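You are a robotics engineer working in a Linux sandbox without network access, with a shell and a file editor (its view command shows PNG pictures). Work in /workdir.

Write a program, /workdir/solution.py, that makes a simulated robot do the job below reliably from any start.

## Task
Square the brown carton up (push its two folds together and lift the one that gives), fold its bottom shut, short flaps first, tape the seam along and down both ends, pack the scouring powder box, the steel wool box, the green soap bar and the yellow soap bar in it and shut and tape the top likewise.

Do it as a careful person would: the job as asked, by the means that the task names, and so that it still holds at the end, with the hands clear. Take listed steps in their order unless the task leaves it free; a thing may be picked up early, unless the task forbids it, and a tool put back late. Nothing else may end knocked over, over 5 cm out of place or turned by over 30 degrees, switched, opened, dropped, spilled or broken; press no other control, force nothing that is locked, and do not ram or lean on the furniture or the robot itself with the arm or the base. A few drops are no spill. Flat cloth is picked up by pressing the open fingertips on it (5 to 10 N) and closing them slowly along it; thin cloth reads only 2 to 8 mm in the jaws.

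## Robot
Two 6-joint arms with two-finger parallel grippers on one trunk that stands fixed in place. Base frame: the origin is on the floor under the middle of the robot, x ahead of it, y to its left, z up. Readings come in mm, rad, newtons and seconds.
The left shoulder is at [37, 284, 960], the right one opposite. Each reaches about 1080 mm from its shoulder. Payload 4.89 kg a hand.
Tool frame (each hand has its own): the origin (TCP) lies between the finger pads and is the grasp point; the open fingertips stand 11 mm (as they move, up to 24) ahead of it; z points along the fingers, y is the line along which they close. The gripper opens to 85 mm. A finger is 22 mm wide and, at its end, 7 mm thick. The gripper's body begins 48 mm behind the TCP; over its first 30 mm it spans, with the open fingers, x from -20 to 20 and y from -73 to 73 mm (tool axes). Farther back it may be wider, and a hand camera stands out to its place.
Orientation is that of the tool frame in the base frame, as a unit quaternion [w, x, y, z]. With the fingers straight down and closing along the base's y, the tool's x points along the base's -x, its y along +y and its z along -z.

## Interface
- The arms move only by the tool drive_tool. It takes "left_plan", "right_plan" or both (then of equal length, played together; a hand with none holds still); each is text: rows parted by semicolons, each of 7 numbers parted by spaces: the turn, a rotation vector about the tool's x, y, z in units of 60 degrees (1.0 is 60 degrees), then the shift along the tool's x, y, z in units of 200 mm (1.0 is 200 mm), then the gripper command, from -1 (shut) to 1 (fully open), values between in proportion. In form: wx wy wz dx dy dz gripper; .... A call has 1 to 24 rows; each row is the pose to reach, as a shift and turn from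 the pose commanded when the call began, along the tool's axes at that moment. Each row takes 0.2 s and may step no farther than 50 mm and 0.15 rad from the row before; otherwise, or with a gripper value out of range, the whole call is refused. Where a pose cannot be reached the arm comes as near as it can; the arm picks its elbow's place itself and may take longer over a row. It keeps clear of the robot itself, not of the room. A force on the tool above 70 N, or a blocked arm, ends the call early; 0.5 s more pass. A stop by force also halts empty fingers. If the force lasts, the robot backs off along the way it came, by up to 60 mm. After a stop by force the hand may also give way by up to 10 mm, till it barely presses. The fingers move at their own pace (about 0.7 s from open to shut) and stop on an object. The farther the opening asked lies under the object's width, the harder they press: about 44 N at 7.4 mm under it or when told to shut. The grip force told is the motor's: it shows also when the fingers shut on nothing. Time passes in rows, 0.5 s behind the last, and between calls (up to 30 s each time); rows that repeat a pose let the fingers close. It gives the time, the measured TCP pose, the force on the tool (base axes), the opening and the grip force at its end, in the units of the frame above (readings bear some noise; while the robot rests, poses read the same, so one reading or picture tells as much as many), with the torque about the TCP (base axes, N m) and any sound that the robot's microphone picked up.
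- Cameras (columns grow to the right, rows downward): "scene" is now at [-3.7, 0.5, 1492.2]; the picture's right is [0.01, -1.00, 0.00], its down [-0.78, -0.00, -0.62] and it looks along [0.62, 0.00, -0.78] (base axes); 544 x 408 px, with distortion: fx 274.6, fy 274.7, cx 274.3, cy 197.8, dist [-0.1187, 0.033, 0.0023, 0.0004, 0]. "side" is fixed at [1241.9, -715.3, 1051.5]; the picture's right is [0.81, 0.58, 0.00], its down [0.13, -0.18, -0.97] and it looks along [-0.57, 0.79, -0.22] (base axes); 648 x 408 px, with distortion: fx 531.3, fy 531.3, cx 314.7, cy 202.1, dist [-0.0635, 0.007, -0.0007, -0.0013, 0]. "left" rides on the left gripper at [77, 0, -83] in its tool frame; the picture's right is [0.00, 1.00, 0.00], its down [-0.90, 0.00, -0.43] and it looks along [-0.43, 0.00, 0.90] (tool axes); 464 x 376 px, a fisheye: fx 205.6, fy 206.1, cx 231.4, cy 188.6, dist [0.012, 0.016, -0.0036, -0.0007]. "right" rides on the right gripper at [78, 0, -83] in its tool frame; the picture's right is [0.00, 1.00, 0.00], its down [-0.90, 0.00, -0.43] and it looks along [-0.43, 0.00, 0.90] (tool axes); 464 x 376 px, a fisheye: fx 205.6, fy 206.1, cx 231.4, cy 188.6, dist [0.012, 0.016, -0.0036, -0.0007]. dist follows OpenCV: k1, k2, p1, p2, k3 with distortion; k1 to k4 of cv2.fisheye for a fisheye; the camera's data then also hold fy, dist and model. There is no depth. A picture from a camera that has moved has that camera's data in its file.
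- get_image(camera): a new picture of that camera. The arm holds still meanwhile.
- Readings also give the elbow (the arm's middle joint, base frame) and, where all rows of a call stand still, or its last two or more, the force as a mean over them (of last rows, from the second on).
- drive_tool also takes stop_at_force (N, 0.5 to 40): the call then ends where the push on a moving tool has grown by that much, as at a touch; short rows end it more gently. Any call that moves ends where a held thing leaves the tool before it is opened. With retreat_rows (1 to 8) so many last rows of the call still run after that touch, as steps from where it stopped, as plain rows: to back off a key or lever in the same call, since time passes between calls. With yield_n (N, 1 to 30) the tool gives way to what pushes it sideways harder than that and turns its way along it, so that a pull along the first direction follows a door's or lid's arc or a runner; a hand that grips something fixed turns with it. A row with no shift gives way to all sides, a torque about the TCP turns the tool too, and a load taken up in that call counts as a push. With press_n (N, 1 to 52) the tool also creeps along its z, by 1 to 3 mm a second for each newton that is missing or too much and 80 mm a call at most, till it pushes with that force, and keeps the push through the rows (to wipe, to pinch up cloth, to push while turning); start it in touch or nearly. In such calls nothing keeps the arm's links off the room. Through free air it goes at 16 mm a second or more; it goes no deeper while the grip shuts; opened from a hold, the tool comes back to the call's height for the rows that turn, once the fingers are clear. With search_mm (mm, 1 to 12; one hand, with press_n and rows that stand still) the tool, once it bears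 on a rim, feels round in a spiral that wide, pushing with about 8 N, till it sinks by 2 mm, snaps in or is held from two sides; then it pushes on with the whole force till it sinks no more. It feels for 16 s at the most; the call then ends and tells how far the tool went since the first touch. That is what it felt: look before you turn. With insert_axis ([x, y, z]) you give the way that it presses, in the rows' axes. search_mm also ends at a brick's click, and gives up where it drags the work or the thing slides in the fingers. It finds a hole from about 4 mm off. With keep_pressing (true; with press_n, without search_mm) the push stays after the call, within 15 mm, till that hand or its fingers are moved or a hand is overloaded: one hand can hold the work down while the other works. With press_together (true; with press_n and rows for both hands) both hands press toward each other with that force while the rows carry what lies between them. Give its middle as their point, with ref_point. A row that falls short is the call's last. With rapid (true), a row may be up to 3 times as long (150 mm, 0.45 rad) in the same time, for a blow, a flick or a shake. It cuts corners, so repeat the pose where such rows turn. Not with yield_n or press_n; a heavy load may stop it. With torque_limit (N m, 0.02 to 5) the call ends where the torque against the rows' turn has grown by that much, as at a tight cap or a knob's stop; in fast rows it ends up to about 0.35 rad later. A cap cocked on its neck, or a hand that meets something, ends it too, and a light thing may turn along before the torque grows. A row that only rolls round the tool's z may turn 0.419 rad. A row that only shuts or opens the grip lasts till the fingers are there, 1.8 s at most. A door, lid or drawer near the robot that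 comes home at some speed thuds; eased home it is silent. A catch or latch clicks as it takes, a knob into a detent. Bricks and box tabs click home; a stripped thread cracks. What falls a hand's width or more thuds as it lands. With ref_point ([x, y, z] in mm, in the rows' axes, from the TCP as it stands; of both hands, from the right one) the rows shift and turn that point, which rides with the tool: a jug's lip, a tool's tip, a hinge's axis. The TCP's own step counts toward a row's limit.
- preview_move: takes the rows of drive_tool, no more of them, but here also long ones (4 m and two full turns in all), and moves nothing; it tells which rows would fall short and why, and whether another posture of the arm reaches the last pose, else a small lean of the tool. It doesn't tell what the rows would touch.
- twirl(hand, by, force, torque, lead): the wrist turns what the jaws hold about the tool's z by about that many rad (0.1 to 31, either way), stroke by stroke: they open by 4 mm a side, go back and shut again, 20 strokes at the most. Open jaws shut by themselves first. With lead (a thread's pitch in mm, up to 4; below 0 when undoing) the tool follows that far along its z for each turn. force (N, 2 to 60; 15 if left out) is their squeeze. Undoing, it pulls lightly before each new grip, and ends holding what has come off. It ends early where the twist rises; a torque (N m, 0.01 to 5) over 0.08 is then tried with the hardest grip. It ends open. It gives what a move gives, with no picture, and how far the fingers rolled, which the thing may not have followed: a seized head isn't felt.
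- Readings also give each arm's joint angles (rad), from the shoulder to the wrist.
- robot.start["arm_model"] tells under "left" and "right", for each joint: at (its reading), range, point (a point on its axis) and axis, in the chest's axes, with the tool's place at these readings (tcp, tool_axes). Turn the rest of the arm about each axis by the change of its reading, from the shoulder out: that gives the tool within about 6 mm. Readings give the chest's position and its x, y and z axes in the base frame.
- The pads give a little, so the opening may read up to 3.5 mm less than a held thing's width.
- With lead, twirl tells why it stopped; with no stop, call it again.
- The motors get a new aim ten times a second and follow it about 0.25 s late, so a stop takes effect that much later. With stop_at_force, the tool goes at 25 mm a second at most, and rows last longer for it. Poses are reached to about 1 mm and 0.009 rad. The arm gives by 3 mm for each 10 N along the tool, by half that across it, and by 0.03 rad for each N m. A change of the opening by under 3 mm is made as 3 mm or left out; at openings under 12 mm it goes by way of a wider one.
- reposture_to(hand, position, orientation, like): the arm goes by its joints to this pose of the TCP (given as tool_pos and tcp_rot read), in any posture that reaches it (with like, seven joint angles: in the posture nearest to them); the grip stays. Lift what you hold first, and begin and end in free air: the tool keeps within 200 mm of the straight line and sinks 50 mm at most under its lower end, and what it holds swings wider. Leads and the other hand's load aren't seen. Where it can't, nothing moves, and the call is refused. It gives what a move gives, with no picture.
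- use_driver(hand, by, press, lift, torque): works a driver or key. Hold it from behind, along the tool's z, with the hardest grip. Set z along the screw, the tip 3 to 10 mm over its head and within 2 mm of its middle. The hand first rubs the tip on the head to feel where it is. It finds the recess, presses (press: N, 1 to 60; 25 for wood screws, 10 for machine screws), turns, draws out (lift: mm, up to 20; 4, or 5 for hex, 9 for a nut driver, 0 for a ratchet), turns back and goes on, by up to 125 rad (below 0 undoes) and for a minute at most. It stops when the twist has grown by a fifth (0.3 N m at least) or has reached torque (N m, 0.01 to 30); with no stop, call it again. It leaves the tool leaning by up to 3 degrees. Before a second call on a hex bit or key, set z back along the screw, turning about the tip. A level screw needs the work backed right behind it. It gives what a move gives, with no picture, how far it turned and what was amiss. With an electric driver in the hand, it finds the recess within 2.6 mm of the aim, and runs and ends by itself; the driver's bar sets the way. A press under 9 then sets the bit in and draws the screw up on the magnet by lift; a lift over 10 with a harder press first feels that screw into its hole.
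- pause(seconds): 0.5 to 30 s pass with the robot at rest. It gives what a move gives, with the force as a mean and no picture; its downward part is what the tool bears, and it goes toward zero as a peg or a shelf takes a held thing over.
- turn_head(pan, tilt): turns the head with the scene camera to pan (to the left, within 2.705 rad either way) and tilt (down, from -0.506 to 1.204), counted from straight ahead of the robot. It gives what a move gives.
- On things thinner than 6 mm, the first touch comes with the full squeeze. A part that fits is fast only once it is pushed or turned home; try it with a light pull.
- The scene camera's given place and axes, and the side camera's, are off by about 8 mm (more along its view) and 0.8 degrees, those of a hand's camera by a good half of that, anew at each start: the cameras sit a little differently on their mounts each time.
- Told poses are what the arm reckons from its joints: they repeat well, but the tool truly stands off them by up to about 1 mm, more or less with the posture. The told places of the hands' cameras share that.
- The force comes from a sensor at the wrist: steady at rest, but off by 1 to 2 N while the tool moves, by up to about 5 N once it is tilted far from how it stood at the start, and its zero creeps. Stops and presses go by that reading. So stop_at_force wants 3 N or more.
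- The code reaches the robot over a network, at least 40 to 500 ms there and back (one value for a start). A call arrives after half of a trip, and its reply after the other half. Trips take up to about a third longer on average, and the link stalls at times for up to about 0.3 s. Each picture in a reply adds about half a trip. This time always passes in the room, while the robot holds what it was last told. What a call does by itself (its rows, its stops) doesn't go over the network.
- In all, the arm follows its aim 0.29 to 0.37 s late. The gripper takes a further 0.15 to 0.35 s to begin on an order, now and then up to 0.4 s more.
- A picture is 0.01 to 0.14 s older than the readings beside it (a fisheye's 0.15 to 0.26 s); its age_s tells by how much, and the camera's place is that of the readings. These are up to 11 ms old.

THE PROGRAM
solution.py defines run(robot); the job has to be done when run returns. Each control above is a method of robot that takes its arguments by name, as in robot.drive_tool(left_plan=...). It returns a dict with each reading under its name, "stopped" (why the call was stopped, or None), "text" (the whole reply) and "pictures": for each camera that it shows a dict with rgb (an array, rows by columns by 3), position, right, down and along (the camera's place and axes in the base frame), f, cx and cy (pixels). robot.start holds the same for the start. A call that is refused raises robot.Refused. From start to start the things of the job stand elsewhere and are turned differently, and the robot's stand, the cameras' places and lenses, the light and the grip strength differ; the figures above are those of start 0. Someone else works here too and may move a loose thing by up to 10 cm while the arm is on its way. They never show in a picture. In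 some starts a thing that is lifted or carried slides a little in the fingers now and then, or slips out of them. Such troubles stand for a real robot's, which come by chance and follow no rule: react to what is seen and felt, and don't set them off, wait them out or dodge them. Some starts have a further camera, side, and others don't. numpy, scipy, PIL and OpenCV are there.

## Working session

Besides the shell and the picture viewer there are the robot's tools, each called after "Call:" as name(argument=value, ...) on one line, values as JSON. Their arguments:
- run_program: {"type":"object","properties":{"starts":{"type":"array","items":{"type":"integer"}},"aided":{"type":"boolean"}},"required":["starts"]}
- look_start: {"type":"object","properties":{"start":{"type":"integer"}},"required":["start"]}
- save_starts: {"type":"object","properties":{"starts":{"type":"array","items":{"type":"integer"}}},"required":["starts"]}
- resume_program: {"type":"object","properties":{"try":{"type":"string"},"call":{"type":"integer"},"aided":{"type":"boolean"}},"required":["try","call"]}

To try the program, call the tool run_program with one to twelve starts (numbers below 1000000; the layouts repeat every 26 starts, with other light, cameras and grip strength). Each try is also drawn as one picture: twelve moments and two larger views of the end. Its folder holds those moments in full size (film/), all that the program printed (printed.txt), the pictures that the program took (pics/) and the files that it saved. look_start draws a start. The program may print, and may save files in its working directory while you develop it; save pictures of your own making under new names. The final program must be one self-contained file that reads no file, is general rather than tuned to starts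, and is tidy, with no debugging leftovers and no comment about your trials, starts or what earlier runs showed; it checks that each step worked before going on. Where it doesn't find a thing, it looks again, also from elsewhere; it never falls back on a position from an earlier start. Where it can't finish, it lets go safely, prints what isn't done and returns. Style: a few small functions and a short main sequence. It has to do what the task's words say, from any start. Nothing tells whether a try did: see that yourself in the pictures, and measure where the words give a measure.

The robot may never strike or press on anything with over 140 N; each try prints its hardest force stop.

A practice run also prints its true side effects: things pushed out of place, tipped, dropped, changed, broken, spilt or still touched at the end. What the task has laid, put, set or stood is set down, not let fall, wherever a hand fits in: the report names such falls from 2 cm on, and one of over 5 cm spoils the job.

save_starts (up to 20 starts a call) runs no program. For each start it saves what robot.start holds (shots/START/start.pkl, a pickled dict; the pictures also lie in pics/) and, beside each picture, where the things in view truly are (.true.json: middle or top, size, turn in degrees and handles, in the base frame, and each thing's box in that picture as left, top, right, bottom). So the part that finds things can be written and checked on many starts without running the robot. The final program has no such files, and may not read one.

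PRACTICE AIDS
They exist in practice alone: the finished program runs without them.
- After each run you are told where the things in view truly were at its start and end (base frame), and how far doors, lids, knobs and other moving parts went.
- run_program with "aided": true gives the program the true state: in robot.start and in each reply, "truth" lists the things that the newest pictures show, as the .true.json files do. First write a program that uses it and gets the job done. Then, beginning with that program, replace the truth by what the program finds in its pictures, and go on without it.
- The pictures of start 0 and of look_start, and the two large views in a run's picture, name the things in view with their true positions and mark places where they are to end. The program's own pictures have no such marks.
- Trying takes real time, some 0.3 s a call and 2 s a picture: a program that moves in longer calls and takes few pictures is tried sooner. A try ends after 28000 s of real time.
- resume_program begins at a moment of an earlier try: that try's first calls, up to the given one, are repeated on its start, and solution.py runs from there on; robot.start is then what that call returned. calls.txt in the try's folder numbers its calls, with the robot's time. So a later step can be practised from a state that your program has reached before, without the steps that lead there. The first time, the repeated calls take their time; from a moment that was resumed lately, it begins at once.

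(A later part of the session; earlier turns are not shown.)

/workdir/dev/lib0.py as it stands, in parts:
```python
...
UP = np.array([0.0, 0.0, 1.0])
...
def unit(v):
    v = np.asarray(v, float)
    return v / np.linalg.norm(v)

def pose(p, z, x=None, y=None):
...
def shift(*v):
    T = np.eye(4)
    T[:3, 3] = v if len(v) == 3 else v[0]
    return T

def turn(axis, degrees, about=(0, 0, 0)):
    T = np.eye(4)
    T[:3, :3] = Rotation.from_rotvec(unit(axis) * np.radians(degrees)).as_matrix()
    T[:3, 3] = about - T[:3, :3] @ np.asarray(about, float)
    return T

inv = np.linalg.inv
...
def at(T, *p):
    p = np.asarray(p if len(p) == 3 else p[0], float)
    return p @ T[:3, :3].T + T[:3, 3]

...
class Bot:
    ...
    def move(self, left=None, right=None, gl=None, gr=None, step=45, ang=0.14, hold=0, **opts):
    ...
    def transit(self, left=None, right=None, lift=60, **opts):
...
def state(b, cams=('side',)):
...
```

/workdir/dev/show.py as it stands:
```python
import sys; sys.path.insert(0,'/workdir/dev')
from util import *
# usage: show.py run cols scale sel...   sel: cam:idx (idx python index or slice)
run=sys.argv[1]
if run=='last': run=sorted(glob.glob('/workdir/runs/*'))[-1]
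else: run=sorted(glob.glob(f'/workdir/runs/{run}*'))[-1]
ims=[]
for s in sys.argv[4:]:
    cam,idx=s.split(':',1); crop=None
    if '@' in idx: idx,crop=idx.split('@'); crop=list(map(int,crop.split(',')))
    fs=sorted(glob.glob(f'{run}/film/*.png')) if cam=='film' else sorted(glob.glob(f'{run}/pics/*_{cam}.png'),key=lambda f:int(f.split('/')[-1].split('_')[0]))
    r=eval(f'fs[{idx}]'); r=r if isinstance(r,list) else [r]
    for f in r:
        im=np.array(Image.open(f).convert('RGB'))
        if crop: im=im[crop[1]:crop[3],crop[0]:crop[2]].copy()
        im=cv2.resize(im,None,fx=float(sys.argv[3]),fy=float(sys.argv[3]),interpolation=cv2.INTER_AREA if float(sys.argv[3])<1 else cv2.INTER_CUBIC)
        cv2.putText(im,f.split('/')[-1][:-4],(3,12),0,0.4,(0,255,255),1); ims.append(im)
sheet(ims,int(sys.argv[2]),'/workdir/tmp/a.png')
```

Call:
resume_program(try="014_start10", call=31, aided=true)

```text
start 10: the program ran to its end; ended at 118 s after 22 calls; force stops 0; side effects: carton left is still touched; tape gun is still touched; picture: runs/015_start10/film.png
truly, at the start (base frame, mm): brown carton middle [706.0, -158.0, 749.0], turned -83.0 degrees; scouring powder box middle [884.0, 152.0, 770.0], turned -92.0 degrees; brown carton inside top [662.0, -164.0, 826.0], turned -83.0 degrees; steel wool box middle [882.0, 52.0, 769.0], turned -88.0 degrees; green soap bar middle [760.0, 154.0, 766.0], turned -89.0 degrees; yellow soap bar middle [758.0, 54.0, 766.0], turned -94.0 degrees; brown carton back bottom flap middle [636.0, -318.0, 758.0], turned to 0.0 degrees (shut 90.0, open 0.0); brown carton right bottom flap middle [644.0, -352.0, 752.0], turned to -0.0 degrees (shut 90.0, open 0.0); brown carton back wall middle [724.0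, -307.0, 758.0], turned to 178.0 degrees (shut 90.0, open 0.0); brown carton front bottom flap middle [618.0, -169.0, 749.0], turned to 0.0 degrees (shut 90.0, open 0.0); brown carton left bottom flap middle [618.0, -134.0, 755.0], turned to 0.0 degrees (shut 90.0, open 0.0); brown carton back top flap middle [813.0, -296.0, 758.0], turned to 0.0 degrees (shut 90.0, open 0.0); brown carton left wall middle [702.0, -123.0, 755.0], turned to 2.0 degrees (shut 90.0, open 0.0); red tape gun middle [817.0, -515.0, 776.0], turned 3.0 degrees; brown carton left top flap middle [786.0, -113.0, 755.0], turned to 0.0 degrees (shut 90.0, open 0.0)
truly, at the end (base frame, mm): brown carton middle [707.0, -158.0, 749.0], turned -84.0 degrees; scouring powder box middle [884.0, 152.0, 770.0], turned -92.0 degrees; brown carton inside top [663.0, -163.0, 826.0], turned -84.0 degrees; steel wool box middle [882.0, 52.0, 769.0], turned -88.0 degrees; green soap bar middle [760.0, 154.0, 766.0], turned -89.0 degrees; yellow soap bar middle [758.0, 54.0, 766.0], turned -94.0 degrees; brown carton left wall middle [703.0, -123.0, 755.0], turned to 2.0 degrees (shut 90.0, open 0.0); red tape gun middle [561.0, -236.0, 969.0], turned -163.0 degrees; brown carton left top flap middle [788.0, -114.0, 755.0], turned to 0.0 degrees (shut 90.0, open 0.0); brown carton left bottom flap middle [619.0, -133.0, 755.0], turned to 0.0 degrees (shut 90.0, open 0.0); brown carton front top flap middle [795.0, -149.0, 749.0], turned to 0.1 degrees (shut 90.0, open 0.0); brown carton front bottom flap middle [619.0, -168.0, 749.0], turned to 0.1 degrees (shut 90.0, open 0.0); blue tray middle [821.0, 103.0, 754.0], turned -91.0 degrees; brown carton back wall middle [723.0, -307.0, 758.0], turned to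 178.0 degrees (shut 90.0, open 0.0); brown carton back bottom flap middle [635.0, -317.0, 758.0], turned to 0.3 degrees (shut 90.0, open 0.0); brown carton back top flap middle [811.0, -298.0, 758.0], turned to 0.0 degrees (shut 90.0, open 0.0)
truly, parts that move: brown carton back bottom flap turns from 90 (shut) to 0 (open) degrees: 0 at the start, 0 to 0.3 on the way, 0.3 at the end; brown carton right bottom flap turns from 90 (shut) to 0 (open) degrees: -0 at the start, -0 to 0.1 on the way, 0.1 at the end; brown carton back wall turns from 90 (shut) to 0 (open) degrees: 178 at the start, 178 to 178 on the way, 178 at the end; brown carton front bottom flap turns from 90 (shut) to 0 (open) degrees: 0 at the start, 0 to 0.1 on the way, 0.1 at the end; brown carton left bottom flap turns from 90 (shut) to 0 (open) degrees: 0 at the start, 0 to 0 on the way, 0 at the end; brown carton back top flap turns from 90 (shut) to 0 (open) degrees: 0 at the start, 0 to 0 on the way, 0 at the end; brown carton left wall turns from 90 (shut) to 0 (open) degrees: 2 at the start, 2 to 2 on the way, 2 at the end; brown carton left top flap turns from 90 (shut) to 0 (open) degrees: 0 at the start, 0 to 0 on the way, 0 at the end
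90 [-0.38  0.36  0.    2.    3.1   1.02  2.63]
t=67.4 n=8 | r p[ 751. -418.  984.] err[-0.7  1.  -0.2] 0.008 F[-0.8  0.7 -4.6] w21.8  
t=70.5 n=10 | r p[ 750. -420.  972.] err[-1.4 -0.7 11.5] 0.011 F[-1.2 -1.2 21.9] w21.8  
t=72.6 n=5 | r p[ 744. -402.  973.] err[-0.8 -1.1 12.3] 0.015 F[ 0.  -2.7 22.7] w21.8  
t=75.5 n=9 | r p[ 726. -354.  974.] err[-0.9 -0.7 13.5] 0.018 F[-0.2 -2.3 27.5] w21.8  
   STATE bawa=178.0 lewa=2.0 pe gun [730.0, -371.0, 913.0] y108.0 t90
130 [-0.5   0.98  0.    0.87  1.38  0.57  1.85]
t=79.9 n=14 | r p[ 889. -489.  916.] err[-0.5  0.2 -0.2] 0.008 F[-1.3  0.1 -3.2] w21.8  
t=82.8 n=9 | r p[ 888. -489.  897.] err[-1.   0.3  0.8] 0.026 F[-0.9 -0.3  3.4] w21.8  
t=84.9 n=5 | r p[ 873. -476.  897.] err[-0.9 -0.1  0.8] 0.024 F[-0.9 -0.6  2.8] w22.6  
t=87.8 n=9 | r p[ 836. -446.  901.] err[ 0.6 -2.4  4.5] 0.006 F[ 2.3 -3.2 10.2] w21.8  
   STATE bawa=178.0 lewa=2.0 pe gun [810.0, -438.0, 846.0] y152.0 t83
20 [-0.12  0.86  0.    2.32  4.53  1.24  1.77]
t=93.5 n=20 | r p[ 632. -272.  880.] err[-0.1  1.2 -0.4] 0.010 F[-1.4  1.4 -5. ] w21.8  
t=96.5 n=10 | r p[ 632. -272.  858.] err[ 0.3  1.4 -0.7] 0.007 F[-1.8  1.1 -5.4] w21.8  
t=98.6 n=5 | r p[ 617. -259.  857.] err[-0.3  1.4 -0.9] 0.007 F[-0.5  1.4 -4.8] w21.8  
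t=101.4 n=9 | r p[ 579. -227.  857.] err[ 0.4  1.2 -1. ] 0.007 F[-1.3  1.3 -5.2] w21.8  
   STATE babo=0.3 bawa=178.0 frbo=0.1 lewa=2.0 rito=0.3 pe gun [575.0, -278.0, 865.0] y-120.0 t70
45 [0.27 0.46 0.   2.28 3.74 2.16 2.57]
t=105.6 n=12 | r p[ 606. -268.  946.] err[-0.3  1.  -1. ] 0.019 F[ 2.5  2.2 -6.6] w21.8  {'the right forearm leant on something, up to 7 N': ''}
t=108.7 n=10 | r p[ 606. -268.  925.] err[ 0.3  1.  -0.2] 0.008 F[-0.6  1.  -5.6] w21.8  
t=110.8 n=5 | r p[ 604. -248.  924.] err[ 0.9  1.6 -0.8] 0.016 F[ 3.   2.9 -7.3] w21.8  {'the right forearm leant on something, up to 6 N': ''}
t=113.7 n=9 | r p[ 597. -199.  924.] err[ 0.   1.  -0.7] 0.005 F[-0.5  1.1 -6.1] w21.8  {'the right forearm leant on something, up to 9 N': ''}
   STATE babo=0.3 bawa=178.0 frbo=0.1 lewa=2.0 rito=0.3 pe gun [561.0, -236.0, 916.0] y-163.0 t46
t=117.1 n=9 | r p[ 598. -198.  977.] err[ 0.3  1.3 -0.2] 0.004 F[-0.9  1.4 -6. ] w21.8  
   STATE babo=0.3 bawa=178.0 frbo=0.1 lewa=2.0 rito=0.3 pe gun [561.0, -236.0, 969.0] y-163.0 t47
[{'name': 'red tape gun', 'centre': [561.0, -236.0, 969.0], 'size': [307.0, 125.0, 58.0], 'yaw': -163.0, 'tilt': 47, 'foot_top_z': [876.0, 1061.0], 'handles': [[648.0, -196.0, 974.0]]}]
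```

```bash
cd /workdir; python3 dev/show.py last 5 1.6 side:-5:@280,100,500,320
```

```text
(no output)
```

View /workdir/tmp/a.png

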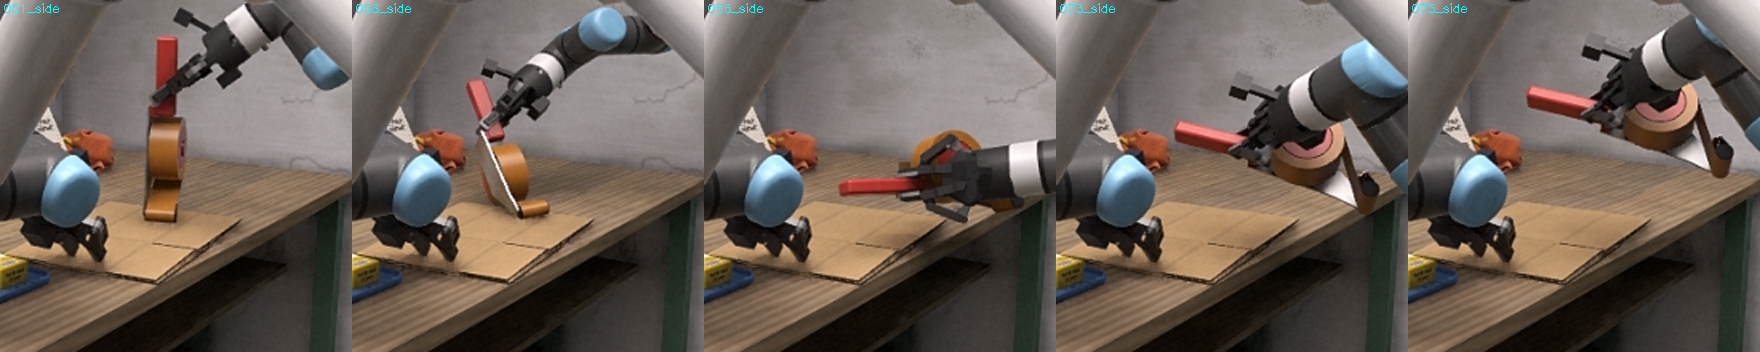

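```bash
cd /workdir
cat >> dev/lib0.py <<'E'

def ahead(w): return np.interp(w, [0, 20, 40, 60, 85], [24, 23.5, 21.3, 18, 11])
def sind(a): return np.sin(np.radians(a))
def cosd(a): return np.cos(np.radians(a))
def down(x): return pose((0, 0, 0), -UP, x=x)
E
cat > dev/e4.py <<'E'
def flat_frame(b):
    state(b, ('scene', 'side', 'left'))
    c = b.T['brown carton']; w = b.T['brown carton back wall']
    yaw = np.degrees(np.arctan2(*(np.array(w['pivot']) - c['centre'])[1::-1])) if w['now'] > 120 else c['yaw']
    return shift(c['centre'][0], c['centre'][1], 747) @ turn(Z, yaw) @ shift(-110, 0, 0)

def run(robot):
    b = Bot(robot)
    F = flat_frame(b)
    S = shift(220, 0, 13) @ down(Y*0+(1,0,0)) @ shift(0, 0, -ahead(85))
    b.transit(right=shift(0,0,8) @ F @ S, gr=85)
    b.move(right=shift(0,0,-4) @ F @ S, step=6, hold=1)
    F2 = shift(730, -20, 747) @ turn(Z, -68)
    b.move(right=shift(0,0,-4) @ F2 @ S, step=15, ang=0.05)
    b.move(right=shift(0,0,60) @ F2 @ S)
    F = flat_frame(b)
    print('wanted', F2[:2,3], -68, 'got', F[:2,3], np.degrees(np.arctan2(F[1,0],F[0,0])))
    def L(t): return F @ shift(-3, 0, 1.5 + 22 * sind(t)) @ turn(Y, -t) @ down(-X) @ shift(11, 0, -ahead(40))
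    def R(x, z, t=0): return F @ shift(x, 0, z) @ turn(Y, t) @ down(X) @ shift(11, 0, 10 - ahead(40))
    b.transit(left=L(0), right=R(378, 11.5), gl=40, gr=40)
    b.move(right=R(350, 11.5), stop_at_force=5, step=3)
    x0 = at(inv(F) @ b.aim['right'], -11, 0, 0)[0]; print(x0)
    b.move(right=[R(x0 - 6, 12), R(x0 - 12, 23)], step=4)
    for d in (15, 18, 21, 24, 28):
        b.move(right=R(x0 - d, 23), hold=1); state(b)
        if b.T['brown carton back wall']['now'] < 176: break
    def arc(th, pre=0):
        c = np.array([220 + 150*cosd(th), 150*sind(th)])
        u = unit(c)
        p = np.array([x0 - 370, 4.5]) + c + u * (pre + np.interp(th, [7, 12, 20, 40, 90], [-19, -13, -8, -3, 3]))
        return R(p[0], p[1] - np.interp(th, [30, 90], [0, 5]), -np.degrees(np.arctan2(u[1], u[0])) + 3)
    ts = [12, 16, 20, 25, 30, 40, 50, 60, 70, 80, 90, 98]
    b.move(right=[arc(t) for t in ts], left=[L(np.interp(t, [35, 98], [0, 36])) for t in ts], step=20, hold=1)
    state(b)
    b.move(right=[arc(98, 10), arc(70, 35), arc(35, 40)], step=30)
    F = flat_frame(b)
    P = F @ shift(110, -114, 4) @ turn(X, 42) @ down(-Y) @ shift(-11, 0, -ahead(40))
    def push(th, r=135):
        p = np.array([220, 4]) + r * np.array([cosd(th), sind(th)]) + 4 * np.array([sind(th), -cosd(th)])
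        if th < 90: p = np.array([220 + 150 * cosd(th) + 4 * sind(th), 4 + 150 * sind(th) - 15])
        return R(p[0], p[1] + 10)
    b.transit(left=shift(0,0,8) @ P, right=shift(F[:3,0]*15) @ push(36), lift=40)
    b.move(left=shift(0,0,-10) @ P, stop_at_force=5, step=3)
    b.move(left=shift(0,0,-5) @ b.aim['left'])
    b.move(right=[push(t) for t in np.linspace(40, 146, 16)], hold=1)
    state(b)
    b.move(right=[push(t) for t in np.linspace(140, 70, 8)])
    state(b)
E
cat dev/lib0.py dev/e4.py > solution.py
```

```text
(no output)
```

Call:
run_program(starts=[10], aided=true)

```text
start 10: the program ran to its end; ended at 57 s after 32 calls; force stops 0; side effects: carton left bottom is still touched; picture: runs/016_start10/film.png
truly, at the start (base frame, mm): brown carton middle [706.0, -158.0, 749.0], turned -83.0 degrees; scouring powder box middle [884.0, 152.0, 770.0], turned -92.0 degrees; brown carton inside top [662.0, -164.0, 826.0], turned -83.0 degrees; steel wool box middle [882.0, 52.0, 769.0], turned -88.0 degrees; green soap bar middle [760.0, 154.0, 766.0], turned -89.0 degrees; yellow soap bar middle [758.0, 54.0, 766.0], turned -94.0 degrees; brown carton back bottom flap middle [636.0, -318.0, 758.0], turned to 0.0 degrees (shut 90.0, open 0.0); brown carton right bottom flap middle [644.0, -352.0, 752.0], turned to -0.0 degrees (shut 90.0, open 0.0); brown carton back wall middle [724.0, -307.0, 758.0], turned to 178.0 degrees (shut 90.0, open 0.0); brown carton front bottom flap middle [618.0, -169.0, 749.0], turned to 0.0 degrees (shut 90.0, open 0.0); brown carton left bottom flap middle [618.0, -134.0, 755.0], turned to 0.0 degrees (shut 90.0, open 0.0); brown carton back top flap middle [813.0, -296.0, 758.0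], turned to 0.0 degrees (shut 90.0, open 0.0); brown carton left wall middle [702.0, -123.0, 755.0], turned to 2.0 degrees (shut 90.0, open 0.0); red tape gun middle [817.0, -515.0, 776.0], turned 3.0 degrees; brown carton left top flap middle [786.0, -113.0, 755.0], turned to 0.0 degrees (shut 90.0, open 0.0)
truly, at the end (base frame, mm): brown carton middle [748.0, -189.0, 749.0], turned -58.0 degrees; scouring powder box middle [883.0, 162.0, 770.0], turned -92.0 degrees; brown carton inside top [710.0, -213.0, 826.0], turned -58.0 degrees; steel wool box middle [881.0, 62.0, 769.0], turned -88.0 degrees; green soap bar middle [759.0, 164.0, 766.0], turned -89.0 degrees; yellow soap bar middle [757.0, 64.0, 766.0], turned -94.0 degrees; brown carton left bottom flap middle [657.0, -204.0, 755.0], turned to 0.4 degrees (shut 90.0, open 0.0); brown carton front bottom flap middle [672.0, -236.0, 749.0], turned to -0.0 degrees (shut 90.0, open 0.0); brown carton left wall middle [729.0, -159.0, 755.0], turned to 2.0 degrees (shut 90.0, open 0.0); brown carton back wall middle [827.0, -317.0, 758.0], turned to 178.0 degrees (shut 90.0, open 0.0); brown carton back bottom flap middle [751.0, -363.0, 758.0], turned to 0.0 degrees (shut 90.0, open 0.0); brown carton back top flap middle [902.0, -270.0, 758.0], turned to 0.5 degrees (shut 90.0, open 0.0); brown carton left top flap middle [802.0, -115.0, 755.0], turned to 0.0 degrees (shut 90.0, open 0.0); brown carton front top flap middle [823.0, -142.0, 749.0], turned to 0.1 degrees (shut 90.0, open 0.0); red tape gun middle [817.0, -515.0, 776.0], turned 3.0 degrees; carton leaflet middle [1130.0, -326.0, 880.0], turned -94.0 degrees
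truly, parts that move: brown carton back bottom flap turns from 90 (shut) to 0 (open) degrees: 0 at the start, 0 to 0 on the way, 0 at the end; brown carton right bottom flap turns from 90 (shut) to 0 (open) degrees: -0 at the start, -0 to -0 on the way, 0 at the end; brown carton back wall turns from 90 (shut) to 0 (open) degrees: 178 at the start, 78.9 to 178 on the way, 178 at the end; brown carton front bottom flap turns from 90 (shut) to 0 (open) degrees: 0 at the start, 0 to 0 on the way, -0 at the end; brown carton left bottom flap turns from 90 (shut) to 0 (open) degrees: 0 at the start, 0 to 0.5 on the way, 0.4 at the end; brown carton back top flap turns from 90 (shut) to 0 (open) degrees: 0 at the start, 0 to 0.5 on the way, 0.5 at the end; brown carton left wall turns from 90 (shut) to 0 (open) degrees: 2 at the start, 2 to 101.1 on the way, 2 at the end; brown carton left top flap turns from 90 (shut) to 0 (open) degrees: 0 at the start, 0 to 0 on the way, 0 at the end
 0.6 0.8] 0.003 F[0.1 0.1 0. ] w85.1  
t=8.8 n=3 | r p[ 720. -266.  770.] err[0.3 0.7 3.2] 0.003 F[-1.2 -0.2  7.6] w85.5  
t=11.3 n=7 | r p[ 812. -225.  770.] err[-0.5 -1.1  2.7] 0.006 F[-3.6 -3.4  8.1] w85.8  
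t=12.8 n=2 | r p[ 813. -224.  831.] err[0.2 0.2 0.4] 0.002 F[ 0.1  0.  -0.5] w85.1  
   STATE carton [744.0, -143.0, 749.0] y-71.0 t0 bato=0.5 bawa=178.0 lewa=2.0
wanted [730. -20.] -68 got [707.7  -39.16] -70.7307056015312
t=19.0 n=16 | l p[703. -26. 770.] err[-0.1  0.1 -0.3] 0.002 F[ 0.5 -0.3 -0.2] w40.0 | r p[ 836. -406.  770.] err[-0.5  0.4 -0.1] 0.006 F[-0.2  0.2 -0.2] w40.0  
t=21.0 n=10 | r p[ 833. -399.  770.] err[  6.5 -19.    0.2] 0.003 F[-0.5  0.1  0.3] w40.0 stopped in row 6 (right hand): touch 
370.0337815492216
t=23.3 n=6 | r p[ 831. -393.  781.] err[ 1.5 -5.4  0. ] 0.013 F[  3.6 -12.5  -0.4] w39.6  
t=24.8 n=2 | r p[ 830. -392.  782.] err[ 2. -7.  1.] 0.015 F[  4.8 -15.8  -0.1] w39.6  
   STATE carton [742.0, -136.0, 752.0] y-71.0 t2 bato=0.5 bawa=178.0 lewa=2.0
t=26.9 n=2 | r p[ 830. -390.  782.] err[ 2.7 -8.5  0.9] 0.022 F[  5.8 -19.6  -0.3] w39.6  
   STATE carton [742.0, -135.0, 753.0] y-71.0 t2 bato=0.5 bawa=178.0 lewa=2.0
t=29.0 n=2 | r p[ 830. -388.  784.] err[ 3.2 -9.4  2.2] 0.023 F[  6.7 -23.    1.1] w39.6  
   STATE carton [742.0, -134.0, 749.0] y-71.0 t0 bato=0.5 bawa=173.0 lewa=7.0
t=34.8 n=20 | l p[699. -16. 772.] err[-0.4  0.3 -0.6] 0.006 F[ 2.3  1.7 -1.9] w40.0 | r p[ 776. -232.  913.] err[0.6 0.4 0.7] 0.008 F[ 0.4 -0.7  1.2] w40.0  
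   STATE carton [743.0, -139.0, 756.0] y-71.0 t4 bato=0.5 bawa=78.9 frto=0.1 lewa=101.1
t=38.4 n=9 | r p[ 835. -404.  859.] err[ 0.2 -0.4 -0.2] 0.007 F[ 0.   0.6 -0.6] w40.0  
   STATE carton [744.0, -140.0, 753.0] y-71.0 t2 bato=0.5 bawa=138.5 frto=0.1 lewa=41.5
t=45.3 n=20 | l p[ 631. -180.  781.] err[ 0.1 -0.3 -0.9] 0.001 F[-0.4 -0.7  2. ] w40.0 | r p[ 830. -386.  846.] err[ 0.6 -0.1  0.2] 0.005 F[-0.1  0.1 -0.1] w40.0  
t=46.9 n=6 | l p[ 630. -179.  780.] err[-0.  -0.2 15.4] 0.003 F[0.  0.2 1.7] w40.0 stopped in row 3 (left hand): touch 
t=48.2 n=1 | l p[ 631. -180.  779.] err[ 0.1 -0.4  4.4] 0.006 F[-0.4  1.2  8.3] w40.0  
t=52.7 n=17 | r p[ 748. -150.  850.] err[ 0.1  1.  -1.2] 0.005 F[-0.3  0.   0.2] w40.0  
   STATE carton [748.0, -189.0, 749.0] y-58.0 t0 bato=0.5 bawa=178.0 frto=0.1 lebo=0.4 lewa=2.0
t=56.0 n=8 | r p[ 802. -306.  898.] err[ 0.2  0.5 -0.3] 0.003 F[-0.1 -0.1 -0.1] w40.0  
   STATE carton [748.0, -189.0, 749.0] y-58.0 t0 bato=0.5 bawa=178.0 frto=0.1 lebo=0.4 lewa=2.0
```

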